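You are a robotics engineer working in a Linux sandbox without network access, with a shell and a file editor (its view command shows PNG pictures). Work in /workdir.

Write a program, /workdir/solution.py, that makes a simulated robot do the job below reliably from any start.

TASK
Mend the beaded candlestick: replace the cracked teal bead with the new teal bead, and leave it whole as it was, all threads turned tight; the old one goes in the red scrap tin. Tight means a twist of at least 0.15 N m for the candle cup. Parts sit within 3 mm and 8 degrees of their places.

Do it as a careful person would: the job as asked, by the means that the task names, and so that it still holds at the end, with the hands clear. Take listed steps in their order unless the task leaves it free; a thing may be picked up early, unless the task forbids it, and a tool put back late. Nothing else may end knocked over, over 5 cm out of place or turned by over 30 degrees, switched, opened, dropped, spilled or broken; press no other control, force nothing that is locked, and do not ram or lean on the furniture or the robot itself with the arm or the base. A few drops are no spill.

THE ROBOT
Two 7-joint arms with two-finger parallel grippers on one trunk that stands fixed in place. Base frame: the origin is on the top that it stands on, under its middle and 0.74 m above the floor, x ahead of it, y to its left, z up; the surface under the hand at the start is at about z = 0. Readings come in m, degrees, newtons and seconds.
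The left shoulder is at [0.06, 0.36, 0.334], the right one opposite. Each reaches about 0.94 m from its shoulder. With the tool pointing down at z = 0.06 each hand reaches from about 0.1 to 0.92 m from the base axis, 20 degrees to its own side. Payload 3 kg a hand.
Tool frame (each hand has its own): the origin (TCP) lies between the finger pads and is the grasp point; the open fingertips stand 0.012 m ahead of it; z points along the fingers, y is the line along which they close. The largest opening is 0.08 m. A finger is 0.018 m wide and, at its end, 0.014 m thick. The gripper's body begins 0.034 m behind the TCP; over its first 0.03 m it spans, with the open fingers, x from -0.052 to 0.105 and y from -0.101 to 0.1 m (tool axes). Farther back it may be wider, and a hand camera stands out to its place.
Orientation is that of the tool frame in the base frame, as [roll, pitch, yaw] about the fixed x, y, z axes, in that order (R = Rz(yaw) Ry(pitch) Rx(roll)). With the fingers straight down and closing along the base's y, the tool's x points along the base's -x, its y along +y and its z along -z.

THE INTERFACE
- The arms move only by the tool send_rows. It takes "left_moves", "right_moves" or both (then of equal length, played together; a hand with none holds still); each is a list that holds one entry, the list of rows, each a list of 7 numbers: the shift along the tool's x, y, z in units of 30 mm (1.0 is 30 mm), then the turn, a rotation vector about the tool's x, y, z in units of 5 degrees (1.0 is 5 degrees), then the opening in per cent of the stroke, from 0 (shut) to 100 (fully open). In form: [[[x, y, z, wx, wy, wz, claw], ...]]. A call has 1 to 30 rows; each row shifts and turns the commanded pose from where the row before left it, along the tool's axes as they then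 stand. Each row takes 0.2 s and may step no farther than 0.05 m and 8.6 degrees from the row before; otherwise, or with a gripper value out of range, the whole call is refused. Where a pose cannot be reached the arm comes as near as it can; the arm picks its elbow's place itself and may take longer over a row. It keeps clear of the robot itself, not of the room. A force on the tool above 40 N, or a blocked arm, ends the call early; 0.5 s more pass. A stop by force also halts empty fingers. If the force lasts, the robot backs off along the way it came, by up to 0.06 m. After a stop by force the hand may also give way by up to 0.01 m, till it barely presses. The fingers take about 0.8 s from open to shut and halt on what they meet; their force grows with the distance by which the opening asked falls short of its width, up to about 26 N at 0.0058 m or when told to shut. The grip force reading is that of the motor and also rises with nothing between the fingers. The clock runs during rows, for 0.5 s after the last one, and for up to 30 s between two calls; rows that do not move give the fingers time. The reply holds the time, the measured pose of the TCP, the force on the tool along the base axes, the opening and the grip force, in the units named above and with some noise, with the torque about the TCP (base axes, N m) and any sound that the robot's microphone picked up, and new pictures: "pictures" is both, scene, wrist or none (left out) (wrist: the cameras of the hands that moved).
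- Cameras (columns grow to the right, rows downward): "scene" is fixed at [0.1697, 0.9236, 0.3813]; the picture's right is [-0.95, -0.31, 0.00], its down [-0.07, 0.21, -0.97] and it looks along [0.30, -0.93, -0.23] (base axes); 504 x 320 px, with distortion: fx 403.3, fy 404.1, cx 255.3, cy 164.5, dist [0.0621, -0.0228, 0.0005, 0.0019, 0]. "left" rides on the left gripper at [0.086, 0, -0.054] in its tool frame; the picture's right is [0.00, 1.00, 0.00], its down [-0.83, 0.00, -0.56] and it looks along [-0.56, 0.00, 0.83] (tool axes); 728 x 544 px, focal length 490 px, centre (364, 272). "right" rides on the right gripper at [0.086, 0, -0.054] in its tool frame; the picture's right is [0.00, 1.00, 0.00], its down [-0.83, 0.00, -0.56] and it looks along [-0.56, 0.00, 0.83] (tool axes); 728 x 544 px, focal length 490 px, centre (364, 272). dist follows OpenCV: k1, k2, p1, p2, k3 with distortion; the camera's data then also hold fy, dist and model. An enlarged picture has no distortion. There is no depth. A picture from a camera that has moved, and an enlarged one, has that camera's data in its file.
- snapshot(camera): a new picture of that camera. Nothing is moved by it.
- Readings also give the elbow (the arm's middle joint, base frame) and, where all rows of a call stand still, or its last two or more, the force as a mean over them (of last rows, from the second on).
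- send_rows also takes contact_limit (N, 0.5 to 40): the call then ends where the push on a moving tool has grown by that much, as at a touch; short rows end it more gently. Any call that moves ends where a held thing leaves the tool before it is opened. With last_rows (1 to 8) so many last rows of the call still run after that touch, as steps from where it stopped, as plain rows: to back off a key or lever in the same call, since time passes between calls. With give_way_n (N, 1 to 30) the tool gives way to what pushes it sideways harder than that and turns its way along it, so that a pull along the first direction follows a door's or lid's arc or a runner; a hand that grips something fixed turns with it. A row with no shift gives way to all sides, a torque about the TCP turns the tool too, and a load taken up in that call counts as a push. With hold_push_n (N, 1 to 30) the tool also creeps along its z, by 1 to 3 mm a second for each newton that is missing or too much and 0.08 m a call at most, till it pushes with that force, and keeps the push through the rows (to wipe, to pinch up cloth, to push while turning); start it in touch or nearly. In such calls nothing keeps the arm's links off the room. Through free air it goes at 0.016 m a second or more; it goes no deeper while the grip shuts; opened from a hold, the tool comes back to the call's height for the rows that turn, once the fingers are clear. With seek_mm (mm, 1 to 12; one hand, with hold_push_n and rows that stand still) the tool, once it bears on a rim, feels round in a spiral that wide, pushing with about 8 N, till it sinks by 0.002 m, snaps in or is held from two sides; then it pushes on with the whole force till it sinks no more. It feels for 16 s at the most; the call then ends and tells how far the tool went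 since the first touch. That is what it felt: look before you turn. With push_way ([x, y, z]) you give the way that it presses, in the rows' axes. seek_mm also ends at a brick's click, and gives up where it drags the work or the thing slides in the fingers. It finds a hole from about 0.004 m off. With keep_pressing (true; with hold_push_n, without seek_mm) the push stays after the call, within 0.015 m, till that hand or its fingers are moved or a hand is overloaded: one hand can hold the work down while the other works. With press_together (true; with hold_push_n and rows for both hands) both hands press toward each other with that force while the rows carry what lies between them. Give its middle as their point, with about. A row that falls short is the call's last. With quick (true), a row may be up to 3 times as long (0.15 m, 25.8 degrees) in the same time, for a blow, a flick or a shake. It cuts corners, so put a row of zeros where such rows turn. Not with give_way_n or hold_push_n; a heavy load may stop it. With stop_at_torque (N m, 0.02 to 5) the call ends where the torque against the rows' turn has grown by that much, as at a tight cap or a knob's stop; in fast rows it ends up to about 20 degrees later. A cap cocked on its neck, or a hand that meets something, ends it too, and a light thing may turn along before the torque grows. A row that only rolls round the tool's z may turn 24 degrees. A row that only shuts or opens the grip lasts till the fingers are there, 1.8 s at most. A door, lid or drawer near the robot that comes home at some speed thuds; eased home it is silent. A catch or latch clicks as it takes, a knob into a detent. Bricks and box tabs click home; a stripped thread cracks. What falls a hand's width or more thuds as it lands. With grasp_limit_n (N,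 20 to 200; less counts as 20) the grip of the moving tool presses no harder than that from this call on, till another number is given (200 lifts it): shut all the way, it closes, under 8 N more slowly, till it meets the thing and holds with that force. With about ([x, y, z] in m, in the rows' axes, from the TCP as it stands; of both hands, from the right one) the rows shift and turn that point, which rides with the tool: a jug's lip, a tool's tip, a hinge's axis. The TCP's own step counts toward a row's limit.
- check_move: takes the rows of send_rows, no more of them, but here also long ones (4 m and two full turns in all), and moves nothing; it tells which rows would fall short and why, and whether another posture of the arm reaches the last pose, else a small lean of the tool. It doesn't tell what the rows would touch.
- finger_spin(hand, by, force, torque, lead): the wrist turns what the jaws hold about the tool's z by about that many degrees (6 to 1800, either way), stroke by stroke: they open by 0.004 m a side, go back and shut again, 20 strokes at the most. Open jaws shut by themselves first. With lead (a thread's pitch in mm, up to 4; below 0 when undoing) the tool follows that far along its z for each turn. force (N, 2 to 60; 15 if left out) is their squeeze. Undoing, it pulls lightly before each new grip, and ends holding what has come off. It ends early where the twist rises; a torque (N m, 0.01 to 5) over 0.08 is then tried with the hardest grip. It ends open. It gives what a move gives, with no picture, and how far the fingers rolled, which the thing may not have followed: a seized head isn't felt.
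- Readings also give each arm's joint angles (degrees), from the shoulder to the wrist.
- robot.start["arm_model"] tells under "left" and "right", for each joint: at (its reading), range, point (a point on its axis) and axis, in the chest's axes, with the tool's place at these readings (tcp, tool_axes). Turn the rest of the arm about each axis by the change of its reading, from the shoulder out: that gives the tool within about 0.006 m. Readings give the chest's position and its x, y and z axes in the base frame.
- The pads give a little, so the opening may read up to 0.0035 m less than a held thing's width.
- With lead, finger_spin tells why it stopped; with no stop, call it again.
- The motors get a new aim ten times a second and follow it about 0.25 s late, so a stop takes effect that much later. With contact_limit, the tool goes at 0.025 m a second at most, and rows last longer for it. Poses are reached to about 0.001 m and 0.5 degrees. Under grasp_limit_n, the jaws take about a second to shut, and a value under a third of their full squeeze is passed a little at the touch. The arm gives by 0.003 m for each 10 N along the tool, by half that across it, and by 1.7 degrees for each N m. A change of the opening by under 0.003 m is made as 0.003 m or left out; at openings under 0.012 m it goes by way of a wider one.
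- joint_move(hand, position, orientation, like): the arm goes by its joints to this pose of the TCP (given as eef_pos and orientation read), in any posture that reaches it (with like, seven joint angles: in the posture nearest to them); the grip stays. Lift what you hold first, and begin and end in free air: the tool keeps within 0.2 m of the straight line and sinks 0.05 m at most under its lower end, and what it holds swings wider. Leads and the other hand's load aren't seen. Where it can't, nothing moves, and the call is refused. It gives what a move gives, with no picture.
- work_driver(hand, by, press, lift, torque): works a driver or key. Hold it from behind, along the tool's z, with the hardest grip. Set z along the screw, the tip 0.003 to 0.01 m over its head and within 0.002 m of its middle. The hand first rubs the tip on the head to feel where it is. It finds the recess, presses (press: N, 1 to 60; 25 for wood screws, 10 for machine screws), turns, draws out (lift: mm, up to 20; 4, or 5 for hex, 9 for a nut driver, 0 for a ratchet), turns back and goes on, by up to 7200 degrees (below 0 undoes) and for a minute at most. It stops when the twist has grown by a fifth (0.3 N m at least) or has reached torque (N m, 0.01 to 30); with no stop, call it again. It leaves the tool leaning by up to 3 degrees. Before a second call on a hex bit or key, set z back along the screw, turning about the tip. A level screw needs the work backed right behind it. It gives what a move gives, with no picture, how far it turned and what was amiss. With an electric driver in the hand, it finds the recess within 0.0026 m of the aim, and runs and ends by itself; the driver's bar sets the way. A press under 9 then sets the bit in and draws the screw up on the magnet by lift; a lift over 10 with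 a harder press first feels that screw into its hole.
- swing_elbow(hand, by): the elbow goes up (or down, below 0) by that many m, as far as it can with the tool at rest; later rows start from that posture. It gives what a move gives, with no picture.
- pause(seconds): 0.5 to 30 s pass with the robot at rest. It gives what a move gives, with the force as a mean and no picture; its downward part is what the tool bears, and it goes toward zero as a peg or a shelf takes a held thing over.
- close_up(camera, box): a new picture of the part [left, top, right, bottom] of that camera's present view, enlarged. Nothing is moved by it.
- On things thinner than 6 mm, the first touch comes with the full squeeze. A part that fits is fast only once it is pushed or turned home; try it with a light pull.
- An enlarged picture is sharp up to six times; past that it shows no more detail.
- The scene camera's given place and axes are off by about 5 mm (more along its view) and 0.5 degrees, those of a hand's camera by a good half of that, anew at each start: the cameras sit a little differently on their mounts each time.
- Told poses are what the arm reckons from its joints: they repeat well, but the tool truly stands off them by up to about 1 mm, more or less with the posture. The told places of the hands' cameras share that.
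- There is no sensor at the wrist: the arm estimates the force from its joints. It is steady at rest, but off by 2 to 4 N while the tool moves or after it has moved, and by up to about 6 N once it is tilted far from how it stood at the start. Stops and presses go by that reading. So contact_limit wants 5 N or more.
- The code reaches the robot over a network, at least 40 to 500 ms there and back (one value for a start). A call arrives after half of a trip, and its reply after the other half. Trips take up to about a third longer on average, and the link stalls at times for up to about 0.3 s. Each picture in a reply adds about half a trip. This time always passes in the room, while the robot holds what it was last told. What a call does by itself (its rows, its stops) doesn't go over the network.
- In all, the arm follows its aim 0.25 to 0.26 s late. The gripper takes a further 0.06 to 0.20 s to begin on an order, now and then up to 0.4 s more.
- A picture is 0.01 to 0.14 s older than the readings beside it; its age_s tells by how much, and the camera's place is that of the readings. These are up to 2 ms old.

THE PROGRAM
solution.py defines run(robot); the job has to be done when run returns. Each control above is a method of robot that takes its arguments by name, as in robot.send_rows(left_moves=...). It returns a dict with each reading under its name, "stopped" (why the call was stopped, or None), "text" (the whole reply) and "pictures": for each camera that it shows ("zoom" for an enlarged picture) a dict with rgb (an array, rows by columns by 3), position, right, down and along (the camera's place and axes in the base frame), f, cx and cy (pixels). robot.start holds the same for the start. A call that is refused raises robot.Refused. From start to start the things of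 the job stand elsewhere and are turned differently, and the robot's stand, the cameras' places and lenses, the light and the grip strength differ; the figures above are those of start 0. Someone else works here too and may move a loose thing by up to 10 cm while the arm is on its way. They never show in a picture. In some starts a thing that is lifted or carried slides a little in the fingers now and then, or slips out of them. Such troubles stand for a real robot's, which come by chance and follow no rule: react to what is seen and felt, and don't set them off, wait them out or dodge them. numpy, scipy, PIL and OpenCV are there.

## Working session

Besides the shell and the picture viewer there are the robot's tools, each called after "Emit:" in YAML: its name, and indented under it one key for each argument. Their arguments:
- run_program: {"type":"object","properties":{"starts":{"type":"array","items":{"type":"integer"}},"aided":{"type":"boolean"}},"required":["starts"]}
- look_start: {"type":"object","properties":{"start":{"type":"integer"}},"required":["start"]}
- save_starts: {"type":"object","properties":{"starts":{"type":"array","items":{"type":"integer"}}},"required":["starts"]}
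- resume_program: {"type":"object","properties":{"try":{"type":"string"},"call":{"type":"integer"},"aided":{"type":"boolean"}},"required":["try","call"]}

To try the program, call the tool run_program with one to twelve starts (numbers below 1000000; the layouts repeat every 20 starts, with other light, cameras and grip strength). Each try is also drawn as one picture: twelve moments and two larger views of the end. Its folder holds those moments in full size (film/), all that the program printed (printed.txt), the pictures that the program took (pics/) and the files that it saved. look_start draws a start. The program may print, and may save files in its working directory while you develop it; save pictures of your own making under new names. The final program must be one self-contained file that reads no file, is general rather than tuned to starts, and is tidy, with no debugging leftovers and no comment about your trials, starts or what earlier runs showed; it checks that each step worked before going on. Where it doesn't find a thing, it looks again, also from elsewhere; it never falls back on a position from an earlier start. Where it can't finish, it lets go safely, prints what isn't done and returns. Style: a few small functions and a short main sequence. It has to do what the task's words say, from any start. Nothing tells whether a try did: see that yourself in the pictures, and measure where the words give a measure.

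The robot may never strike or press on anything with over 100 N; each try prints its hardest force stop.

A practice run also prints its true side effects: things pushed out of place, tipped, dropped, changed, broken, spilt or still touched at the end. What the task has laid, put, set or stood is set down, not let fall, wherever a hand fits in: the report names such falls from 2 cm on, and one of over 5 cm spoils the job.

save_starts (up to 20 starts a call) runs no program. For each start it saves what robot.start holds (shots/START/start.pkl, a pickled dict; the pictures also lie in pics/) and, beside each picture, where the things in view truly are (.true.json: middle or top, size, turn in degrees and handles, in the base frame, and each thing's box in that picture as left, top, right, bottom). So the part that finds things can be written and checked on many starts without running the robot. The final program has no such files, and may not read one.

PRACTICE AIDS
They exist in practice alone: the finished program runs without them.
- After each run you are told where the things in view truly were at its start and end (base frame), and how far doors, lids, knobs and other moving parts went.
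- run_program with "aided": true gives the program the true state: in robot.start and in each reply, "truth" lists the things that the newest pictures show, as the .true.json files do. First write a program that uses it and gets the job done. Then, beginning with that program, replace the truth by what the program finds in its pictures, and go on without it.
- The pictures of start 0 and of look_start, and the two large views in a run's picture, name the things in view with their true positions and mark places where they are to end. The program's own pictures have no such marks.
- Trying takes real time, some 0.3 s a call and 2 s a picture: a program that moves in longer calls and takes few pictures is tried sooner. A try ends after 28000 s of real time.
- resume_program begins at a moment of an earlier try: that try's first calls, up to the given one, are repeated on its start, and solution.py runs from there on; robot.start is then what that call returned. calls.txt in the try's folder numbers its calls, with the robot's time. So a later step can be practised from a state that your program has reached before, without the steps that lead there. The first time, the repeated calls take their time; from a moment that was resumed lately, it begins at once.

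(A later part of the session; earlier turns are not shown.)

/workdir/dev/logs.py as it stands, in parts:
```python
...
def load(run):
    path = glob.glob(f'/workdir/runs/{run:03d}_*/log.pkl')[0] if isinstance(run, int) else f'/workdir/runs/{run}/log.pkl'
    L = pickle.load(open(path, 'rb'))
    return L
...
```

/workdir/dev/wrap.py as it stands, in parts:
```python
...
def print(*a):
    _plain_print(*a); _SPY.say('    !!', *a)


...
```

```bash
cd /workdir/dev; cat p4_job.py; cat wrap.py; cat x7.py
```

```text
class Eye:
    """Finds things with the hand camera and keeps the bench up to date."""

    def __init__(self, robot, arm, bench):
        self.robot, self.arm, self.bench = robot, arm, bench
        self.mount, self.grey = np.zeros(6), None
        self.load = []      # the held part's shape in the tool's axes

    def look(self):
        picture = self.robot.snapshot(camera='right')['pictures']['right']
        if self.grey is None:
            self.grey = np.percentile(chroma_of(picture)[100:380, 150:580], 20, axis=(0, 1))
        hand = [self.arm.pos + cloud @ self.arm.axes.T for cloud in self.arm.fingers() + self.load]
        return View(picture, self.mount, self.grey, hand)

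    def hover(self, point, heading):
        """Looks down from over the point with the hand upright."""
        point = np.array([np.clip(point[0], 0.15, self.bench.board[0] + 0.12), point[1], TRAVEL_Z])
        detour = self.bench.round_tin(self.arm.pos, point) if self.load else []
        self.arm.travel(point, np.clip(heading, homeward(point) - 70, homeward(point) + 170), by_way_of=detour)
        return self.look()

    def circle(self, point):
        """Three views of the point from different sides."""
        return [self.hover(point, homeward(point) + swing) for swing in (-70, 150, 30)]

    def lookouts(self):
        """Views of the bench from one high place after another."""
        for lookout in LOOKOUTS:
            self.arm.untwist()
            self.arm.travel(np.array(lookout), 180, 27)
            view = self.look()
            self.bench.board = view.board() if self.bench.board is None else self.bench.board
            if self.bench.board is not None:
                yield view

    def only(self, view, thing):
        """The view without the other things, though with the tin if the thing may be in it."""
        outside = thing is NEW or thing in self.bench.at and not self.bench.in_tin(self.bench.at[thing])
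        return view.past(self.bench.clouds([thing] if outside else [thing, TIN]))

    def spots(self, view, thing):
        for spot in islice(filter(self.bench.in_front, view.guesses(thing)), 4):
            yield at_height(spot, self.bench.floor(thing, spot))

    def find(self, view, thing):
        """Seeks the thing as it was last seen, then standing anywhere in the picture."""
        bench, view = self.bench, self.only(view, thing)
        last = [bench.at[thing]] if thing in bench.at else []
        fallen = any(lean_of(thing, pose)[0] > STANDING for pose in last)
        solids = solids_of(thing, [part for part in bench.stack if part is not CUP], fallen)
        turns = (0, 45, 90, 135) if thing is TIN else (0,)
        guesses = (np.r_[spot, 0, 0, turn] for spot in self.spots(view, thing) for turn in turns)
        best = 0.45, None
        for guess in last if fallen else chain(last, guesses):
            pose, _, quality = fit([view], solids, guess, (0.02, 0.02, 0, 0, 0, 30 * (thing is TIN)))
            if quality > best[0]:
                best = quality, pose
            if best[0] > 0.7:
                break
        if best[1] is not None:
            bench.at[thing] = best[1]
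        return best[1] is not None

    def still_there(self, view, thing, leeway):
        """Takes the thing's exact place from the view; a part that has moved is given up as lost."""
        last = self.bench.at[thing]
        there = self.find(view, thing) and np.linalg.norm((self.bench.at[thing] - last)[:2]) < leeway
        if not there and thing not in (STICK, TIN):
            del self.bench.at[thing]
        return there

    def confirm(self, view, thing):
        if not self.still_there(view, thing, 0.02):
            raise Surprise(f'the {thing.name} is not where it was')
        return self.bench.at[thing]

    def survey(self, things=(STICK, TIN)):
        """Looks down on the board till the things are found, and checks the others."""
        others = [part for part in self.bench.at if part not in things]
        for view in self.lookouts():
            things = [thing for thing in things if not self.find(view, thing)]
            if not things:
                for part in others:
                    self.still_there(view, part, 0.008)
                return
        raise Trouble('cannot find the ' + ' and the '.join(thing.name for thing in things))

    def inspect(self, part, spot):
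        """Finds out from three sides whether and how the part lies at the spot."""
        views = [self.only(view, part) for view in self.circle(spot)]
        near = [guess for view in views for guess in self.spots(view, part) if np.linalg.norm(guess - spot) < 0.04]
        if near:
            pose, quality = resting_pose(views, part, min(near, key=lambda guess: np.linalg.norm(guess - np.median(near, 0))))
            if quality > 0.45:
                self.bench.at[part] = pose
        return part in self.bench.at

    def seek(self, part):
        """Looks all over the bench for a part that may lie any way."""
        tried = []
        for view in self.lookouts():
            for spot in list(self.spots(self.only(view, part), part)):
                if len(tried) < 8 and all(np.linalg.norm(spot - other) > 0.03 for other in tried):
                    tried.append(spot)
                    if self.inspect(part, spot):
                        return
        raise Trouble(f'cannot find the {part.name}')

    def strays(self, view):
        """Whether anything shows on the board where nothing should be."""
        tinted = (np.max(list(view.tint.values()), 0) > 0.35) & view.clear & ~view.cover(self.bench.clouds(), grow=12)
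        return within(view.onto(np.argwhere(tinted)[:, ::-1], MAT_Z), self.bench.board, np.subtract(BOARD, 0.03)).sum() > 200

    def lift_of(self, view, part):
        """How far the part stands over its seat on the rod; None if it is not on the rod."""
        stick = self.bench.at[STICK]
        if part is not CUP:
            return 0.0 if fit([view], solids_of(part), upright(stick, part.seat), (0.001, 0.001), (5, 3))[2] > 0.22 else None
        view = view.past([shape_of(PAN, upright(stick, PAN.seat))])
        fits = [fit([view], solids_of(CUP)[:1], upright(stick, CUP.seat + lift), (0.0001, 0.0001, 0.005), (7, 3, 3))
                for lift in np.linspace(0, THREAD, 3)]
        pose, _, quality = max(fits, key=lambda entry: entry[2])
        return pose[2] - CUP.seat if quality > 0.3 else None

    def on_rod(self, part, heading):
        """Looks whether the part sits on the rod, and notes it if so."""
        view = self.hover(self.bench.at[STICK], heading)
        self.confirm(view, STICK)
        if self.lift_of(view, part) is not None:
            self.bench.stack.append(part)
        return part in self.bench.stack

    def calibrate(self):
        """Finds how the camera sits on the hand from three views of the whole candlestick."""
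        views, solids = self.circle(self.bench.at[STICK]), solids_of(STICK, self.bench.stack)
        pose = fit(views[-1:], solids, self.bench.at[STICK], CALIBRATION, (30, 10, 3))[0]
        pose, mount, quality = fit(views, solids, pose, CALIBRATION, (30, 10, 3, 3))
        if quality < 0.65:
            raise Surprise('the views of the candlestick disagree')
        self.bench.at[STICK], self.mount = pose, mount


class Job:
    """The steps of the job. Each goes on from whatever has been reached, so it can be run again."""

    def __init__(self, robot):
        self.robot, self.arm, self.bench = robot, Arm(robot, 'right'), Bench()
        self.eye = Eye(robot, self.arm, self.bench)
        self.things = [STICK, TIN, NEW, PAN, OLD, ORANGE, CUP, SPACER]
        self.held, self.held_tilt = None, 0     # at this tilt of the hand the held part is upright
        self.unsure = set()                     # parts that may not be upright, or may have slid in the fingers
        self.wary, self.tight_lift = True, 0.0

    def do(self, step, *args):
        """Runs a step; after a surprise it finds out how things stand and tries the step anew."""
        self.bench.shunned = []
        for attempt in range(8):
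            self.wary = attempt < 3
            try:
                if attempt:
                    self.take_stock()
                return step(*args)
            except Surprise as surprise:
                print(f'Looking again: {surprise}.')
                self.bench.shunned.append(self.arm.heading)
        raise Trouble('no success after several tries')

    def take_stock(self):
        bench = self.bench
        if self.held and not self.arm.gripping():
            self.let_go()
        self.eye.survey()
        for part in [part for part in self.things if part not in (*bench.at, *bench.stack)]:
            self.unsure.add(part)
            may_be_on = all(other.seat < part.seat for other in bench.stack)
            if part is not self.held and not (may_be_on and self.eye.on_rod(part, homeward(bench.at[STICK]))):
                self.eye.seek(part)

    def come_over(self, point, heading, thing=None):
        """Hovers over the point and makes sure that all stands as was thought."""
        view = self.eye.hover(point, heading)
        self.check_grip()
        if thing:
            self.eye.confirm(view, thing)
        if self.wary and self.eye.strays(view):
            raise Surprise('something has been moved')
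        return view

    def descend(self, point, heading, tilt):
        """Turns the hand at a safe height, then goes straight down to the point."""
        if not self.arm.through((at_height(point, TRAVEL_Z), heading, tilt)):
            raise Surprise('the hand cannot get there')
        self.reach(point)

    def reach(self, point, leeway=0.003, gentle=()):
        """Down to the point, feeling for anything in the way; a touch within the leeway will do."""
        if self.arm.sink(point, leeway, gentle) > point[2] + leeway:
            raise Surprise('something is in the way of the hand')
        self.arm.to(at_height(point, max(point[2], self.arm.pos[2] - 0.0005)))

    def lay(self, spot, heading, tilt, clear):
        """Lowers the held part over the spot till it bears, and lets go."""
        shape = np.concatenate(self.eye.load) @ tool_axes(heading, tilt).T
        point = spot - at_height((shape.min(0) + shape.max(0)) / 2, min(shape[:, 2].min(), -finger_drop(tilt)))
        self.descend(point + UP * clear, heading, tilt)
        early = self.arm.sink(point - UP * 0.005, 0.011, [point[2]]) - point[2]
        self.check_grip()
        if early > 0.02:
            raise Surprise(f'something is in the way of the {self.held.name}')
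        if early > 0.006:
            self.unsure.add(self.held)
        self.let_go()
        self.arm.to(point + UP * (0.03 + clear))

    def grasp(self, part, pose, standing):
        arm, bench = self.arm, self.bench
        widths = np.ptp(shape_of(part, pose) @ arm.axes[:, 1]), 2 * part.radius
        arm.grip(min(widths) - 0.011, grasp_limit_n=24)
        bench.at.pop(part, None)
        bench.stack = [other for other in bench.stack if other is not part]
        self.held, self.held_tilt = part, standing
        self.eye.load = [(posed(piece, pose) - arm.pos) @ arm.axes for _, piece in solids_of(part)]
        if not min(widths) - 0.008 < arm.opening < max(widths) + 0.002:
            self.let_go()
            raise Surprise(f'the fingers did not get the {part.name}')

    def check_grip(self):
        if self.held and not self.arm.gripping():
            raise Surprise(f'the {self.held.name} is no longer in the fingers')

    def let_go(self):
        part, self.held, self.eye.load = self.held, None, []
        self.arm.grip(max(2 * part.radius, self.arm.opening) + 0.012)

    def prepare(self):
        """Puts the idle left arm out of the way and finds everything."""
        left = Arm(self.robot, 'left')
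        left.to(np.array([0.30, 0.66, 0.52]), step=0.04)
        left.repose([20, -30, -70, 120, -30, 85, -40])
        self.eye.survey([STICK, TIN, NEW])
        self.bench.peg = self.bench.at[NEW]     # the new bead stands on a peg
        self.do(self.eye.calibrate)
        self.eye.survey([STICK, TIN, NEW])
        self.tight_lift = self.do(self.cup_lift)

    def at_rod(self, part):
        """Hovers over the candlestick. Gives the part's pose on the rod, and the hand's place and heading there."""
        seat = part.seat + THREAD * (part is CUP)
        heading = self.bench.heading_for(part, at_height(self.bench.at[STICK], seat), part.tilt, [STICK])
        self.come_over(self.bench.at[STICK], heading, STICK)
        pose = upright(self.bench.at[STICK], seat)
        return pose, grip_point(part, pose, heading, part.tilt), heading

    def take_off(self, part):
        """Draws the topmost part off the rod."""
        arm = self.arm
        if part is CUP:
            self.unscrew()
        pose, point, heading = self.at_rod(part)
        arm.width = open_width(part)
        self.descend(at_height(point, max(point[2] + 0.03, 0.2)), heading, part.tilt)
        self.reach(point - UP * 0.0025 * (part is SPACER))
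        unloaded = arm.force[2]
        self.grasp(part, pose, part.tilt)
        arm.to(point + UP * (ROD_TOP + 0.012 - pose[2]), step=0.008)
        self.check_grip()
        if arm.force[2] < unloaded - 8:
            arm.lower(point)
            self.let_go()
            raise Surprise(f'the candlestick came along with the {part.name}')

    def pick(self, part):
        """Picks a part up from the bench, however it lies."""
        arm, bench = self.arm, self.bench
        heading, tilt, standing = bench.grip_for(part)
        arm.width = open_width(part)
        self.come_over(bench.at[part], heading, part)
        self.descend(grip_point(part, bench.at[part], heading, tilt) + UP * 0.06, heading, tilt)
        pose = bench.at[part] if part in self.unsure else self.eye.confirm(self.eye.look(), part)
        point = grip_point(part, pose, heading, tilt)
        self.reach(at_height(point, shape_of(part, pose)[:, 2].max() + finger_drop(tilt) + 0.004))
        self.reach(point, 0.006 if part in self.unsure else 0.003, [point[2]])
        self.grasp(part, pose, standing)
        arm.to(point + UP * 0.045, step=0.012)
        self.check_grip()

    def take(self, part):
        if part in self.bench.stack:
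            self.take_off(part)
        elif part is not self.held:
            self.pick(part)

    def set_down(self):
        """Stands the held part on a free spot of the mat."""
        part, tilt, bench = self.held, self.held_tilt, self.bench
        following = [SPACER] if bench.stack[:2] == [OLD, SPACER] else []      # it needs more room than the others
        spot = bench.spot_for(part, {tilt, part.tilt}, following)
        heading = bench.heading_for(part, spot, tilt)
        self.come_over(spot, heading)
        self.lay(spot, heading, tilt, 0.03)
        if part not in self.unsure:
            bench.at[part] = upright(spot, spot[2])
            self.eye.confirm(self.eye.look(), part)
        elif not self.eye.inspect(part, spot):
            raise Surprise(f'the {part.name} did not stay where it was put')
        elif lean_of(part, bench.at[part])[0] < STANDING:
            self.unsure.remove(part)

    def park(self, part):
        """Stands the part upright on the mat; one that has fallen over may take several grips."""
        for _ in range(4):
            self.take(part)
            self.set_down()
            if part not in self.unsure:
                return
        raise Surprise(f'the {part.name} does not stand')

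    def scrap(self):
        """Lays the cracked bead in the tin, the fingers closing along its length."""
        bench = self.bench
        while OLD not in bench.at or not bench.in_tin(bench.at[OLD]):
            self.take(OLD)
            lowest = homeward(bench.at[TIN]) - 60
            heading = lowest + (bench.at[TIN][5] + 90 - lowest) % 180
            self.come_over(bench.at[TIN], heading, TIN)
            self.lay(at_height(bench.at[TIN], TIN_FLOOR), heading, 20, 0.05)
            if not self.eye.find(self.eye.look(), OLD):
                raise Surprise('the cracked bead does not show in the tin')
        self.things.remove(OLD)
        del bench.at[OLD]

    def thread(self, part):
        """Puts the part on the rod and down to its seat."""
        arm = self.arm
        if part in self.bench.stack:
            return
        self.take(part)
        if part in self.unsure or self.held_tilt != part.tilt:
            self.park(part)
            self.pick(part)
        if self.held_tilt != part.tilt:
            raise Surprise(f'there is no good grip on the {part.name}')
        pose, point, heading = self.at_rod(part)
        tip = point[2] + ROD_TOP - pose[2]
        self.descend(at_height(point, tip + 0.015), heading, part.tilt)
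        arm.lower(point - UP * 0.005, gentle=[tip, point[2]])
        if arm.pos[2] > point[2] + 0.002:
            arm.grip(arm.width, rows=2, hold_push_n=5, seek_mm=5, push_way=(arm.aim_axes.T @ -UP).tolist())
        if arm.pos[2] > point[2] + 0.004:
            arm.lower(at_height(arm.pos, point[2] - 0.005), gentle=[point[2]])
        self.check_grip()
        if abs(arm.pos[2] - point[2] - 0.002) > 0.006:
            raise Surprise(f'the {part.name} did not come to its seat')
        self.let_go()
        if not self.eye.on_rod(part, heading):
            raise Surprise(f'the {part.name} does not show on the rod')

    def cup_lift(self):
        """Looks at the cup: how far it stands over its tight place."""
        stick = self.bench.at[STICK]
        for swing in (30, -50, 130):
            lift = self.eye.lift_of(self.come_over(stick, homeward(stick) + swing, STICK), CUP)
            if lift is not None:
                return lift - self.tight_lift
        self.bench.stack = [part for part in self.bench.stack if part is not CUP]
        raise Surprise('the cup does not show on the rod')

    def round_cup(self, lift, swing):
        """Brings the open fingers round the cup."""
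        point = at_height(self.bench.at[STICK], CUP.seat + lift + CUP.waist + 0.004)
        self.arm.width = 0.042
        self.descend(point + UP * 0.028, homeward(point) + swing, 0)
        self.reach(point)

    def stroke(self, turn, push=0.0, sink=0.0, squeeze=200):
        """Grips the cup, presses, turns it clockwise and goes back open, `sink` lower.

        Gives the twist that it took, and how far the fingers slid down the cup.
        """
        arm = self.arm
        arm.grip(0, grasp_limit_n=squeeze)
        end = arm.pos - UP * sink
        went = abs(arm.opening - 2 * CUP.radius + 0.002) < 0.004 and (not push or arm.press(push))
        pressed = arm.pos[2]
        went = went and arm.twirl(max(sink, 0), turn, rest=2)
        loaded, slid = arm.twist, pressed - arm.pos[2]
        arm.grip(0.042, rows=3)
        twist = loaded - arm.twist
        if not (went and arm.twirl(min(sink, 0) - push, -turn) and (not push or arm.to(end))):
            raise Surprise('the cup cannot be turned')
        return twist, slid

    def unscrew(self):
        lift = self.cup_lift()
        self.round_cup(lift, -70)
        if lift < PITCH:
            self.stroke(-75, push=0.0055)
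        for _ in range(int((THREAD - lift + PITCH) / PITCH * 1.5 + 1)):
            self.stroke(-240, sink=-0.0007)
        if self.cup_lift() < THREAD - 0.0012:
            raise Surprise('the cup has not come free')

    def screw(self):
        """Runs the cup nearly home by eye, then tightens it by feel, pressing so that the foot stays put."""
        self.thread(CUP)
        for _ in range(5):
            lift = self.cup_lift()
            if lift < 0.0006:
                break
            turn = (0.85 * lift - 0.0002) / PITCH * 360
            count = int(turn / 240) + 1
            self.round_cup(lift, 170)
            for _ in range(count):
                self.stroke(turn / count, 0.0015, turn / count / 360 * PITCH)
        self.round_cup(lift, 40)
        signs = []
        while len(signs) < 24 and sum(signs[-4:]) < 3:
            twist, slid = self.stroke(25, push=0.008, squeeze=26)
            signs.append(twist > 0.2 or slid > 0.001)
        if sum(signs[-4:]) < 3 or self.cup_lift() > 0.001:
            raise Surprise('the cup is not tight')

    def withdraw(self):
        """Sets down what is still held and takes the hand away."""
        self.wary = False
        try:
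            if self.held and self.arm.gripping():
                self.set_down()
        except Surprise as surprise:
            print(f'While letting go: {surprise}.')
        self.arm.travel(np.array(LOOKOUTS[0]), 180, 27)


def run(robot):
    job = Job(robot)
    steps = [(f'take off the {part.name}', job.park, part) for part in (CUP, PAN, ORANGE, SPACER)]
    steps += [('lay the cracked bead in the tin', job.scrap)]
    steps += [(f'put on the {part.name}', job.thread, part) for part in (NEW, SPACER, ORANGE, PAN)]
    steps += [('screw the cup on tight', job.screw)]
    try:
        job.prepare()
        while steps:
            job.do(*steps[0][1:])
            steps.pop(0)
        print('The candlestick is mended.')
    except (Trouble, robot.Refused) as trouble:
        print(f'Stopped: {trouble}. Not done:', ', '.join(step[0] for step in steps))
    job.withdraw()


# ---------------------------------------------------------------- practice only
import pickle as _pickle, re as _re, sys as _sys, traceback as _tb


class _Spy:
    def __init__(s, robot):
        s.robot, s.start, s.Refused = robot, robot.start, robot.Refused
        s.log, s.last, s.out, s.n, s.job = [], {}, open('debug.txt', 'w'), 0, None

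    def where(s):
        f, names, part = _sys._getframe(2), [], ''
        while f:
            me = f.f_locals.get('self')
            if isinstance(me, (Job, Eye)) and f.f_code.co_name not in ('do', 'look', 'traced', '_set_down'):
                names.append(f.f_code.co_name)
                if isinstance(me, Job):
                    s.job = me
                if not part and isinstance(f.f_locals.get('part'), Thing):
                    part = f.f_locals['part'].name
            f = f.f_back
        return '.'.join(names[::-1]) + ' ' + part

    def changes(s, reply):
        txt = []
        for t in reply.get('truth') or []:
            c, n = t.get('centre') or t.get('top'), t['name']
            if 'leaflet' in n or 'white' in n or 'board' in n or (n == 'brass spacer' and abs(c[2] - 0.041) < 0.003):
                continue
            v, o = (tuple(int(round(x * 1000)) for x in c), t.get('tilt'), int(t['yaw'])), s.last.get(n)
            if o is None or v[0] != o[0] or o[1] != v[1] or abs(o[2] - v[2]) > 2:
                txt.append('%s %s t%s y%d' % (n.replace('candlestick ', '').replace('large ', '').replace('candle ', '').replace('drip ', '').replace('brass ', '').replace('red ', '').split()[0], ','.join(map(str, v[0])), v[1], v[2]))
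                s.last[n] = v
        return ' | '.join(txt)

    def say(s, *a):
        s.out.write(' '.join(map(str, a)) + '\n'); s.out.flush()

    def __getattr__(s, name):
        def call(**kw):
            tag = s.where()
            r = _inject(s, tag, kw) or getattr(s.robot, name)(**kw)
            s.n += 1
            if name == 'snapshot':
                p = dict(r['pictures'][kw['camera']]); p['png'] = cv2.imencode('.png', p.pop('rgb')[..., ::-1])[1]
                j = s.job; a = j.arm
                s.log.append(dict(tag=tag, pic=p, pos=a.pos, axes=a.axes, heading=a.heading, tilt=a.tilt, opening=a.opening, time=a.reply['time_s'], truth=r.get('truth'), call=s.n,
                                  mount=j.eye.mount.copy(), grey=j.eye.grey, load=[c[::7] for c in j.eye.load], held=j.held and j.held.name, board=j.bench.board,
                                  at={k.name: v.copy() for k, v in j.bench.at.items()}, stack=[k.name for k in j.bench.stack]))
                s.say('%3d SHOT %d %s ~ %s' % (s.n, len(s.log) - 1, tag, s.changes(r)))
                return r
            side = 'left' if 'left_moves' in kw or kw.get('hand') == 'left' else 'right'
            f = lambda v, k=1: ' '.join(('%.' + str(k) + 'f') % x for x in v)
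            t = ' / '.join(l for l in r['text'].split('\n') if l and not l.startswith(('left_', 'right_', 'chest', 'time_s', 'right joints', 'left joints', 'truth')))
            t = _re.sub(r'stops so far: \d+, the hardest at \d+ N( / )?', '', t)
            t = _re.sub(r'stopped in row (\d+) \(right hand\): ', r'STOP\1 ', t).replace('the force on the tool changed by as much as was asked', 'touch')
            t = _re.sub(r'; the commanded pose now lies[^/]*', ' (line)', t).replace('; the commanded pose is now the measured one', ' (meas)')
            A = Rot.from_euler('xyz', r[side + '_orientation'], degrees=True).as_matrix()
            s.say('%3d t=%.0f %s %s[%s] h%.0f/%.0f F[%s] Tz%.2f op%.1f/%.0f q[%s] %s ~ %s' % (
                s.n, r['time_s'], tag, side[0], f(np.array(r[side + '_eef_pos']) * 1000), np.degrees(np.arctan2(A[0, 1], -A[1, 1])) % 360, np.degrees(np.arcsin(A[2, 0])),
                f(r[side + '_force'], 0), r[side + '_wrist_torque'][2], r[side + '_opening'] * 1000, r[side + '_finger_force'], f(r[side + '_joint angles'], 0), t[:300], s.changes(r)))
            return r
        return call


def _traced(cls, name, show):
    plain = getattr(cls, name)
    def traced(self, *a, **k):
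        out = plain(self, *a, **k)
        _SPY.say('    #', name, show(self, out, *a))
        return out
    setattr(cls, name, traced)


_plain_run, _plain_fit, _plain_print, _Q = run, fit, print, []


def fit(*a, **k):
    out = _plain_fit(*a, **k); _Q.append(round(float(out[2]), 2)); return out


def _qs():
    q = _Q[:]; del _Q[:]; return q


def print(*a):
    _plain_print(*a); _SPY.say('    !!', *a)


_traced(Eye, 'find', lambda e, out, view, t: '%s %s %s q%s' % (t.name, out, np.round(e.bench.at[t][:3] * 1000, 1) if t in e.bench.at else None, _qs()))
_traced(Eye, 'lift_of', lambda e, out, view, t: '%s %s q%s' % (t.name, out if out is None else round(out * 1000, 2), _qs()))
_traced(Eye, 'calibrate', lambda e, out: '%s %s q%s' % (np.round(e.mount[:3] * 1000, 1), e.mount[3:].round(2), _qs()))
_traced(Job, 'stroke', lambda j, out, turn, *a: 'turn %.0f twist %.2f slid %.1f' % (turn, out[0], out[1] * 1000))
_traced(Bench, 'grip_for', lambda b, out, part: '%s lean %s: %s' % (part.name, np.round(lean_of(part, b.at[part])), np.round(out)))
_traced(Eye, 'inspect', lambda e, out, part, spot: '%s %s %s q%s' % (part.name, out, (np.round(posed(UP * part.height / 2, e.bench.at[part]) * 1000, 1), np.round(lean_of(part, e.bench.at[part]))) if out else np.round(spot * 1000), _qs()))
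_DROPS = []
_plain_set_down = Job.set_down


def _set_down(self):
    key = (self.held.name, 'tip')
    if key in _DROPS:
        _DROPS.remove(key)
        t = self.held_tilt
        self.held_tilt = _RNG.choice([60, 60, 40]) if t < 20 else _RNG.choice([-27, -27, 10])
        if _RNG.random() < 0.75:
            self.unsure.add(self.held)
        _SPY.say('    !! INJECTED tip', key, t, '->', self.held_tilt, self.held in self.unsure)
    _plain_set_down(self)


Job.set_down = _set_down


def _inject(s, tag, kw):
    """Opens the fingers in the middle of a carry."""
    j = s.job
    if not (j and j.held and 'hover' in tag and 'right_moves' in kw and len(kw['right_moves'][0]) > 7 and j.arm.pos[2] > 0.2):
        return None
    key = (j.held.name, 'on' if tag.startswith(('thread', 'screw')) else 'off')
    if key not in _DROPS:
        return None
    _DROPS.remove(key)
    rows = kw['right_moves'][0]
    k = _RNG.integers(1, len(rows) - 3)
    rows = [r[:6] + [r[6] if i < k else min(100, r[6] + 30)] for i, r in enumerate(rows[:k + 3])]
    s.robot.send_rows(right_moves=[rows]); s.n += 1
    s.say('    !! INJECTED drop', key, 'row', k)
    r = s.robot.send_rows(right_moves=[[[0] * 6 + [kw['right_moves'][0][0][6]]] * 3])
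    r = dict(r); r['text'] += '\nleft the tool'; r['stopped'] = 'injected'
    return r


def run(robot):
    global _SPY
    _SPY = _Spy(robot)
    global _RNG
    _RNG = np.random.default_rng(int(robot.start['pictures']['right']['rgb'].sum()))
    if globals().get('_PLAN'):
        _DROPS.extend(_PLAN(_RNG))
    import os; _SPY.say('   # cwd', os.getcwd(), 'drops', _DROPS)
    try:
        (globals().get('_experiment') or _plain_run)(_SPY)
        _SPY.snapshot(camera='right')
    except Exception:
        _SPY.say(_tb.format_exc()); raise
    finally:
        _pickle.dump(_SPY.log, open('log.pkl', 'wb'))


def _PLAN(rng):
    import os
    n = int(os.getcwd().split('start')[-1])
    tips = [(CUP.name, 'tip'), (ORANGE.name, 'tip'), (SPACER.name, 'tip'), (NEW.name, 'tip')]
    keys = [(p.name, way) for p in (CUP, PAN, ORANGE, SPACER) for way in ('off', 'on')]
    return [tips[n % 4], tips[(n + 1 + n // 4 % 2) % 4], keys[n % 8]]
```

```bash
cd /workdir/runs; ls 028_start0; cat /workdir/dev/tw.py; grep -n "screw" 028_start0/debug.txt | tail -70 | cut -c1-260 | tail -60; grep "# stroke" 028_start0/debug.txt | tail -12
```

```text
calls.txt
debug.txt
film
film.png
log.pkl
pics
printed.txt
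solution.py
import re, sys
for run in sys.argv[1:]:
    foot = cup = 0; rows = []; out = []
    for l in open('/workdir/runs/%s/debug.txt' % run):
        m = re.search(r'foot \S+ t\S+ y(-?\d+)', l); foot = int(m[1]) if m else foot
        m = re.search(r'cup \S+ t\S+ y(-?\d+)', l); cup = int(m[1]) if m else cup
        m = re.search(r'r\[\S+ \S+ (\S+)\] h\S+ F\[(\S+) (\S+) (\S+)\] Tz(\S+) op(\S+)/(\d+)', l)
        if m: rows.append([float(x) for x in m.groups()])
        m = re.search(r'# stroke turn ([123]\d) twist (\S+)', l)
        if m:
            ld = [r for r in rows[-8:] if r[5] < 35]; fr = [r for r in rows[-4:] if r[5] > 35][0]
            out.append('%s(%d|f%d|%d,%d,%d>%d|dz%.1f)' % (m[2], (cup - foot) % 360, foot, ld[-1][1] - fr[1], ld[-1][2] - fr[2], ld[-2][3] - fr[3], ld[-1][3] - fr[3], ld[-1][0] - ld[-2][0])); g = ld[-1][6]
    print(run, 'grip', g, ' '.join(out[-int(12):]))
634:524 t=1047 screw.cup_lift.come_over.hover  r[336.3 145.3 245.5] h51/0 F[-1 0 1] Tz0.05 op41.7/0 q[-11 46 83 115 -50 68 -138]  ~ 
635:525 t=1052 screw.cup_lift.come_over.hover  r[335.7 145.3 245.6] h272/-0 F[-1 -2 -1] Tz0.15 op41.7/0 q[1 22 64 118 -24 54 -14]  ~ 
636:526 SHOT 72 screw.cup_lift.come_over.hover  ~ 
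639:527 t=1053 screw.round_cup.descend  r[337.3 145.0 244.3] h281/-0 F[-1 -2 4] Tz0.04 op41.7/0 q[-1 24 66 118 -26 55 -22]  ~ 
640:528 t=1055 screw.round_cup.descend.reach  r[337.3 145.2 220.7] h281/-0 F[-1 -0 1] Tz0.04 op41.7/0 q[2 26 63 119 -29 52 -21]  ~ 
641:529 t=1056 screw.round_cup.descend.reach  r[337.3 145.2 220.7] h281/-0 F[-0 -0 1] Tz0.05 op41.7/0 q[2 26 63 119 -29 52 -21]  ~ 
642:530 t=1058 screw.round_cup.reach  r[336.9 144.7 191.7] h281/-0 F[2 -2 2] Tz0.12 op41.7/0 q[5 28 59 120 -32 50 -19]  ~ 
643:531 t=1059 screw.round_cup.reach  r[337.0 144.7 191.9] h281/-0 F[2 -3 2] Tz0.11 op41.7/0 q[4 28 59 120 -32 50 -19]  ~ 
644:532 t=1060 screw.stroke  r[336.7 144.5 192.7] h281/-0 F[-1 -3 2] Tz0.10 op28.6/25 q[4 28 60 120 -32 50 -19]  ~ 
645:533 t=1062 screw.stroke  r[336.8 145.2 192.9] h281/-1 F[-3 -8 22] Tz0.09 op28.6/26 q[4 28 60 120 -32 49 -19]  ~ pan 338,146,161 t0 y-127
646:534 t=1062 screw.stroke  r[336.6 144.9 192.8] h281/-1 F[-1 -4 22] Tz0.10 op28.6/26 q[4 28 60 120 -32 49 -19]  ~ pan 337,146,161 t0 y-127
647:535 t=1064 screw.stroke  r[336.2 145.4 190.8] h256/-0 F[-4 -3 19] Tz0.09 op28.3/26 q[9 25 54 120 -28 48 4]  ~ pan 338,146,161 t0 y-127 | cup 337,146,183 t0 y147
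648:536 t=1066 screw.stroke  r[336.1 145.3 190.8] h256/-0 F[-2 -1 2] Tz0.00 op42.3/0 q[9 25 54 120 -28 48 4]  ~ pan 337,146,161 t0 y-127
649:537 t=1068 screw.stroke  r[337.1 144.0 192.3] h282/-0 F[-1 -3 0] Tz0.06 op42.3/0 q[5 28 58 120 -31 50 -20]  ~ 
650:538 t=1069 screw.stroke  r[337.0 144.0 192.2] h281/-0 F[-1 -3 -0] Tz0.06 op42.3/0 q[5 28 58 120 -31 50 -19]  ~ 
652:539 t=1070 screw.stroke  r[336.7 144.6 192.2] h281/-0 F[-1 0 2] Tz0.07 op28.0/26 q[6 28 58 120 -31 50 -19]  ~ pan 337,145,161 t0 y-127
653:540 t=1071 screw.stroke  r[336.7 144.9 192.1] h281/-0 F[-1 -7 19] Tz0.09 op28.0/26 q[6 28 58 120 -31 49 -19]  ~ pan 337,146,161 t0 y-128
654:541 t=1072 screw.stroke  r[336.7 144.8 192.1] h281/-0 F[-1 -1 18] Tz0.06 op28.0/26 q[6 28 58 120 -31 49 -19]  ~ 
655:542 t=1074 screw.stroke  r[336.2 144.7 191.9] h257/-1 F[-1 0 17] Tz0.05 op28.0/26 q[10 24 54 120 -27 47 3]  ~ pan 338,145,161 t0 y-128 | cup 337,146,183 t0 y122
656:543 t=1076 screw.stroke  r[336.3 144.5 192.0] h257/-0 F[-0 -2 0] Tz-0.01 op42.0/0 q[10 24 54 120 -27 47 3]  ~ pan 337,146,161 t0 y-128
657:544 t=1077 screw.stroke  r[336.6 142.1 193.2] h282/-0 F[-0 -2 2] Tz-0.03 op42.0/0 q[6 26 58 120 -30 49 -20]  ~ 
658:545 t=1078 screw.stroke  r[336.5 144.5 191.8] h281/-0 F[0 -3 2] Tz0.03 op42.0/0 q[6 27 58 120 -30 49 -20]  ~ 
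660:546 t=1080 screw.stroke  r[336.7 144.6 191.8] h281/-0 F[1 -2 1] Tz0.05 op28.3/26 q[6 27 58 120 -30 49 -20]  ~ 
661:547 t=1081 screw.stroke  r[336.7 145.0 191.6] h281/-1 F[-1 -9 21] Tz0.04 op28.3/26 q[6 27 57 120 -30 48 -20]  ~ 
662:548 t=1082 screw.stroke  r[336.7 144.7 191.6] h281/-1 F[-1 -3 19] Tz0.04 op28.3/26 q[6 27 57 120 -30 48 -20]  ~ 
663:549 t=1084 screw.stroke  r[336.2 144.6 191.1] h257/-1 F[-2 -0 17] Tz0.15 op28.3/26 q[11 24 53 120 -26 47 2]  ~ cup 337,146,183 t0 y98
664:550 t=1085 screw.stroke  r[336.2 144.5 191.1] h257/-1 F[-2 -2 2] Tz0.01 op42.3/0 q[11 24 53 120 -26 47 2]  ~ 
665:551 t=1087 screw.stroke  r[336.2 142.1 192.3] h282/-0 F[-1 -1 2] Tz0.01 op42.3/0 q[7 26 57 120 -29 48 -21]  ~ 
666:552 t=1088 screw.stroke  r[336.7 144.8 191.7] h281/-0 F[-1 -0 2] Tz0.04 op42.3/0 q[7 26 56 120 -29 49 -20]  ~ 
668:553 t=1090 screw.stroke  r[336.8 145.6 191.8] h281/-0 F[-0 -0 4] Tz0.02 op28.6/26 q[7 26 56 120 -29 49 -20]  ~ 
669:554 t=1091 screw.stroke  r[336.8 145.9 191.7] h281/-1 F[-2 -5 20] Tz0.08 op28.6/26 q[7 26 56 120 -29 48 -20]  ~ 
670:555 t=1091 screw.stroke  r[336.8 145.7 191.6] h281/-1 F[-1 -1 19] Tz0.08 op28.6/26 q[7 26 56 120 -29 48 -20]  ~ scrap 337,-53,26 t0 y-97
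671:556 t=1093 screw.stroke  r[336.4 144.9 187.6] h257/-1 F[-3 -2 13] Tz0.04 op28.0/26 q[12 24 51 120 -25 46 2]  ~ pan 338,145,161 t0 y-129 | cup 337,146,183 t0 y91 | scrap 337,-54,26 t0 y-97
672:557 t=1096 screw.stroke  r[336.4 144.9 187.6] h257/-1 F[-0 -1 3] Tz0.09 op42.0/0 q[12 24 51 120 -25 46 2]  ~ 
673:558 t=1097 screw.stroke  r[336.1 143.9 190.8] h281/-0 F[-1 -2 2] Tz0.09 op42.0/0 q[8 26 55 120 -28 48 -21]  ~ 
674:559 t=1098 screw.stroke  r[336.4 145.2 192.0] h281/-0 F[1 -0 1] Tz0.06 op42.0/0 q[8 26 55 120 -28 49 -21]  ~ 
676:560 t=1099 screw.stroke  r[336.6 145.3 192.0] h281/-0 F[2 -0 1] Tz0.08 op28.3/26 q[8 26 55 120 -28 49 -21]  ~ 
677:561 t=1101 screw.stroke  r[336.7 145.7 191.9] h281/-0 F[-3 -8 22] Tz0.11 op28.3/26 q[8 26 55 120 -28 48 -21]  ~ pan 338,146,161 t0 y-129 | scrap 337,-53,26 t0 y-97
678:562 t=1101 screw.stroke  r[336.5 145.3 191.8] h281/-1 F[2 2 19] Tz0.02 op28.3/26 q[8 26 55 120 -28 48 -21]  ~ pan 338,145,161 t0 y-129
679:563 t=1103 screw.stroke  r[336.2 145.1 191.4] h257/-0 F[-1 1 17] Tz0.18 op28.3/26 q[12 23 51 120 -24 47 1]  ~ new 337,145,100 t0 y-163 | cup 337,146,183 t0 y68
680:564 t=1105 screw.stroke  r[336.2 145.1 191.4] h257/-0 F[-3 0 2] Tz0.00 op42.3/0 q[13 23 51 120 -24 47 1]  ~ 
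681:565 t=1107 screw.stroke  r[335.2 143.2 192.3] h281/-0 F[-0 -0 -0] Tz0.06 op42.3/0 q[9 25 55 120 -27 48 -22]  ~ 
682:566 t=1108 screw.stroke  r[336.7 144.7 192.5] h281/-0 F[-1 -2 1] Tz0.02 op42.3/0 q[9 25 55 120 -27 48 -22]  ~ 
684:567 t=1109 screw.stroke  r[336.7 145.1 192.6] h281/-0 F[1 -3 2] Tz0.04 op28.8/26 q[9 25 54 120 -27 48 -22]  ~ 
685:568 t=1110 screw.stroke  r[336.8 145.7 192.6] h281/-0 F[-2 -8 21] Tz0.08 op28.8/26 q[9 25 54 120 -28 48 -22]  ~ pan 338,146,161 t0 y-129
686:569 t=1111 screw.stroke  r[336.6 145.2 192.5] h281/-0 F[2 -2 18] Tz0.10 op28.8/26 q[9 25 54 120 -27 48 -22]  ~ pan 338,145,161 t0 y-129
687:570 t=1113 screw.stroke  r[336.4 145.1 188.8] h257/-0 F[-1 -1 12] Tz0.38 op28.0/26 q[14 23 50 120 -24 46 1]  ~ foot 337,145,93 t0 y-120 | spacer 337,145,123 t0 y-121 | orange 337,145,142 t0 y163 | pan 337,145,161 t0 y-131 | cup 337,145,183 t0 y63
688:571 t=1114 screw.stroke  r[336.4 145.1 188.7] h257/-0 F[-1 1 1] Tz0.16 op42.0/0 q[14 23 50 120 -24 46 1]  ~ 
689:572 t=1116 screw.stroke  r[335.7 143.3 192.0] h282/-0 F[1 -0 1] Tz0.07 op42.0/0 q[9 24 54 120 -27 47 -22]  ~ 
690:573 t=1117 screw.stroke  r[336.9 145.4 192.1] h281/-0 F[-1 -0 1] Tz0.02 op42.0/0 q[10 25 54 120 -27 48 -22]  ~ 
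692:574 t=1118 screw.stroke  r[336.3 145.5 192.9] h281/-0 F[-1 -2 5] Tz0.10 op28.6/26 q[10 24 54 120 -27 48 -22]  ~ foot 337,146,93 t0 y-120 | cup 337,146,183 t0 y63
693:575 t=1119 screw.stroke  r[336.4 146.0 192.9] h281/-0 F[-2 -7 22] Tz0.15 op28.6/25 q[10 25 54 120 -27 48 -22]  ~ pan 337,146,161 t0 y-131
694:576 t=1120 screw.stroke  r[336.3 145.6 192.8] h281/-1 F[-1 -1 20] Tz0.20 op28.6/26 q[10 24 54 120 -27 47 -22]  ~ pan 337,145,161 t0 y-131
695:577 t=1122 screw.stroke  r[336.3 145.0 188.6] h257/-1 F[-3 -4 12] Tz0.18 op28.3/26 q[14 23 48 121 -23 46 1]  ~ new 337,145,100 t0 y-166 | pan 338,145,161 t0 y-132 | cup 337,146,183 t0 y58
696:578 t=1124 screw.stroke  r[336.3 145.0 188.6] h256/-1 F[-1 -2 2] Tz0.06 op42.3/0 q[14 23 48 121 -23 46 1]  ~ 
697:579 t=1125 screw.stroke  r[336.8 143.7 192.7] h282/-0 F[-1 -2 2] Tz-0.02 op42.3/0 q[10 24 53 120 -26 48 -23]  ~ 
698:580 t=1127 screw.stroke  r[336.0 145.4 192.6] h281/-0 F[-1 -2 2] Tz0.01 op42.3/0 q[10 24 53 120 -26 48 -23]  ~ 
700:581 t=1128 screw.cup_lift.come_over.hover  r[335.7 145.4 245.5] h281/-0 F[-2 -2 1] Tz-0.07 op42.3/0 q[7 18 58 118 -19 53 -27]  ~ 
701:582 t=1130 screw.cup_lift.come_over.hover  r[337.1 145.5 245.0] h271/-0 F[-1 -3 1] Tz0.03 op42.3/0 q[8 18 56 118 -18 53 -18]  ~ 
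702:583 SHOT 73 screw.cup_lift.come_over.hover  ~ 
    # stroke turn 227 twist -0.11 slid 0.7
    # stroke turn 227 twist -0.02 slid 0.8
    # stroke turn 227 twist 0.00 slid 1.1
    # stroke turn 225 twist -0.07 slid 1.1
    # stroke turn 96 twist -0.06 slid 0.4
    # stroke turn 25 twist 0.09 slid 2.0
    # stroke turn 25 twist 0.06 slid 0.2
    # stroke turn 25 twist 0.14 slid 0.5
    # stroke turn 25 twist -0.05 slid 4.0
    # stroke turn 25 twist 0.18 slid 0.4
    # stroke turn 25 twist 0.22 slid 3.7
    # stroke turn 25 twist 0.12 slid 4.2
```

```bash
cd /workdir/runs; python3 ../dev/tw.py 028_start0 028_start7; grep "# stroke" 028_start7/debug.txt | tail -9; grep -n "SHOT 0 \|SHOT 1 " 028_start0/debug.txt 028_start7/debug.txt | cut -c1-600; python3 - <<'E'
import pickle
L=pickle.load(open('/workdir/runs/028_start0/log.pkl','rb'))
for t in L[0]['truth']: print(t)
print()
for t in L[-1]['truth']: print(t)
E
```

```text
028_start0 grip 26.0 0.09(264|f-117|-2,-2,20>17|dz-2.0) 0.06(239|f-117|-1,2,18>17|dz-0.2) 0.14(215|f-117|0,2,17>15|dz-0.5) -0.05(208|f-117|-3,-1,16>10|dz-4.0) 0.18(185|f-117|2,1,17>15|dz-0.4) 0.22(183|f-120|0,-2,17>11|dz-3.7) 0.12(178|f-120|-2,-2,18>10|dz-4.2)
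028_start7 grip 29.0 -0.01(294|f-105|-5,-3,13>15|dz-0.1) 0.09(270|f-105|-4,-3,14>15|dz-0.1) -0.01(245|f-105|1,-1,14>14|dz-0.1) -0.02(220|f-105|-2,0,13>14|dz-0.2) 0.02(195|f-105|-1,0,15>15|dz-0.1) 0.07(171|f-105|2,-1,14>14|dz-0.1) 0.15(146|f-105|1,-1,14>15|dz-0.1) 0.18(133|f-105|1,0,13>11|dz-1.8) 0.26(116|f-109|1,1,14>12|dz-0.7) 0.22(114|f-115|1,1,14>10|dz-2.1)
    # stroke turn 25 twist 0.09 slid 0.1
    # stroke turn 25 twist -0.01 slid 0.1
    # stroke turn 25 twist -0.02 slid 0.2
    # stroke turn 25 twist 0.02 slid 0.1
    # stroke turn 25 twist 0.07 slid 0.1
    # stroke turn 25 twist 0.15 slid 0.1
    # stroke turn 25 twist 0.18 slid 1.8
    # stroke turn 25 twist 0.26 slid 0.7
    # stroke turn 25 twist 0.22 slid 2.1
028_start0/debug.txt:5:  4 SHOT 0 prepare.survey.lookouts  ~ scrap 336,-54,16 tNone y-97
028_start0/debug.txt:10:  6 SHOT 1 prepare.calibrate.circle.hover  ~ 
028_start7/debug.txt:5:  4 SHOT 0 prepare.survey.lookouts  ~ scrap 383,-85,16 tNone y-91
028_start7/debug.txt:10:  6 SHOT 1 prepare.calibrate.circle.hover  ~ 
{'name': 'candlestick foot', 'centre': [0.336, 0.146, 0.093], 'size': [0.09, 0.09, 0.163], 'yaw': -118.0, 'tilt': 0, 'foot_top_z': [0.012, 0.175]}
{'name': 'brass spacer', 'centre': [0.336, 0.146, 0.041], 'size': [0.026, 0.026, 0.01], 'yaw': -118.0, 'tilt': 0, 'foot_top_z': [0.036, 0.046]}
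{'name': 'large white bead', 'centre': [0.336, 0.146, 0.064], 'size': [0.042, 0.042, 0.036], 'yaw': -118.0, 'tilt': 0, 'foot_top_z': [0.046, 0.082]}
{'name': 'new teal bead', 'centre': [0.32, 0.331, 0.03], 'size': [0.048, 0.048, 0.036], 'yaw': -97.0, 'tilt': 0, 'foot_top_z': [0.012, 0.048]}
{'name': 'brass spacer', 'centre': [0.336, 0.146, 0.123], 'size': [0.026, 0.026, 0.01], 'yaw': -118.0, 'tilt': 0, 'foot_top_z': [0.118, 0.128]}
{'name': 'large orange bead', 'centre': [0.336, 0.146, 0.142], 'size': [0.034, 0.034, 0.028], 'yaw': -118.0, 'tilt': 0, 'foot_top_z': [0.128, 0.156]}
{'name': 'drip pan', 'centre': [0.336, 0.146, 0.161], 'size': [0.058, 0.058, 0.011], 'yaw': -118.0, 'tilt': 0, 'foot_top_z': [0.156, 0.167]}
{'name': 'candle cup', 'centre': [0.336, 0.146, 0.183], 'size': [0.029, 0.029, 0.038], 'yaw': -118.0, 'tilt': 0, 'foot_top_z': [0.164, 0.202]}
{'name': 'cracked teal bead', 'centre': [0.336, 0.146, 0.1], 'size': [0.048, 0.048, 0.036], 'yaw': -118.0, 'tilt': 0, 'foot_top_z': [0.082, 0.118]}
{'name': 'scrap tin', 'top': [0.336, -0.054, 0.016], 'size': [0.104, 0.084], 'yaw': -97.0}

{'name': 'candlestick foot', 'centre': [0.337, 0.146, 0.093], 'size': [0.09, 0.09, 0.163], 'yaw': -121.0, 'tilt': 0, 'foot_top_z': [0.012, 0.175]}
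{'name': 'brass spacer', 'centre': [0.337, 0.145, 0.041], 'size': [0.026, 0.026, 0.01], 'yaw': -121.0, 'tilt': 0, 'foot_top_z': [0.036, 0.046]}
{'name': 'large white bead', 'centre': [0.337, 0.145, 0.064], 'size': [0.042, 0.042, 0.036], 'yaw': -121.0, 'tilt': 0, 'foot_top_z': [0.046, 0.082]}
{'name': 'new teal bead', 'centre': [0.337, 0.145, 0.1], 'size': [0.048, 0.048, 0.036], 'yaw': -166.0, 'tilt': 0, 'foot_top_z': [0.082, 0.118]}
{'name': 'brass spacer', 'centre': [0.337, 0.145, 0.123], 'size': [0.026, 0.026, 0.01], 'yaw': -122.0, 'tilt': 0, 'foot_top_z': [0.118, 0.128]}
{'name': 'large orange bead', 'centre': [0.337, 0.145, 0.142], 'size': [0.034, 0.034, 0.028], 'yaw': 161.0, 'tilt': 0, 'foot_top_z': [0.128, 0.156]}
{'name': 'drip pan', 'centre': [0.338, 0.145, 0.161], 'size': [0.058, 0.058, 0.011], 'yaw': -132.0, 'tilt': 0, 'foot_top_z': [0.156, 0.167]}
{'name': 'candle cup', 'centre': [0.337, 0.146, 0.183], 'size': [0.029, 0.029, 0.038], 'yaw': 58.0, 'tilt': 0, 'foot_top_z': [0.164, 0.202]}
{'name': 'cracked teal bead', 'centre': [0.338, -0.056, 0.037], 'size': [0.048, 0.048, 0.036], 'yaw': 141.0, 'tilt': 34, 'foot_top_z': [0.004, 0.07]}
{'name': 'scrap tin', 'top': [0.337, -0.053, 0.016], 'size': [0.104, 0.084], 'yaw': -97.0}
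```

```bash
cd /workdir/runs; ls | awk -F_ '{print $1}' | uniq -c | tr '\n' ';'; echo; for r in 022 023 024 025 026; do for d in ${r}_*; do echo "$d: $(tr '\n' ' ' < $d/printed.txt | cut -c1-230)"; done; done
```

```text
      1 002;      1 003;      1 004;      1 005;      1 006;      1 007;      1 008;      1 009;      1 010;      1 011;      1 012;      1 013;      1 014;      1 015;      4 016;      1 017;      1 018;      1 019;      1 020;      2 021;      4 022;      2 023;      1 024;      6 025;     12 026;     10 027;      8 028;
023_start0: Looking again: something has been moved. Looking again: something has been moved. Looking again: something has been moved. Looking again: something has been moved. Looking again: something has been moved. Looking again: something 
023_start3: The candlestick is mended. 
024_start0: 
025_start1: Looking again: something is in the way of the fingers. Looking again: something is in the way of the fingers. Looking again: something is in the way of the fingers. Looking again: something is in the way of the fingers. Looking ag
025_start2: The candlestick is mended. 
025_start4: The candlestick is mended. 
025_start5: Looking again: the candle cup is not where it was. Looking again: the candle cup is not where it was. Looking again: the candle cup is not where it was. Looking again: the candle cup is not where it was. Looking again: the candle 
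025_start6: The candlestick is mended. 
025_start7: The candlestick is mended. 
026_start10: Looking again: the part slipped from the fingers. Looking again: something has been moved. Looking again: something has been moved. Looking again: something has been moved. Looking again: the candle cup is not where it was. Lookin
026_start11: The candlestick is mended. 
026_start12: Looking again: the drip pan is not where it was. The right arm keeps its posture. Looking again: the cup is not tight. The candlestick is mended. 
026_start13: The right arm keeps its posture. The candlestick is mended. 
026_start14: Looking again: the part slipped from the fingers. Stopped: cannot find the brass spacer. Not done: put on the brass spacer, put on the orange bead, put on the drip pan, screw the cup on tight 
026_start15: Looking again: the part slipped from the fingers. Looking again: the part slipped from the fingers. Looking again: the candle cup is not where it was. Looking again: the candle cup is not where it was. Looking again: the candle cu
026_start16: The candlestick is mended. 
026_start17: Looking again: something has been moved. Looking again: something has been moved. Looking again: something has been moved. Looking again: the cup does not show on the rod. Traceback (most recent call last):   File "<frozen runpy>"
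026_start18: The candlestick is mended. 
026_start5: The candlestick is mended. 
026_start8: Looking again: the part slipped from the fingers. Stopped: cannot find the drip pan. Not done: take off the drip pan, take off the orange bead, take off the brass spacer, lay the cracked bead in the tin, put on the new bead, put o
026_start9: Looking again: the part slipped from the fingers. Looking again: the drip pan is not where it was. The candlestick is mended. 
```

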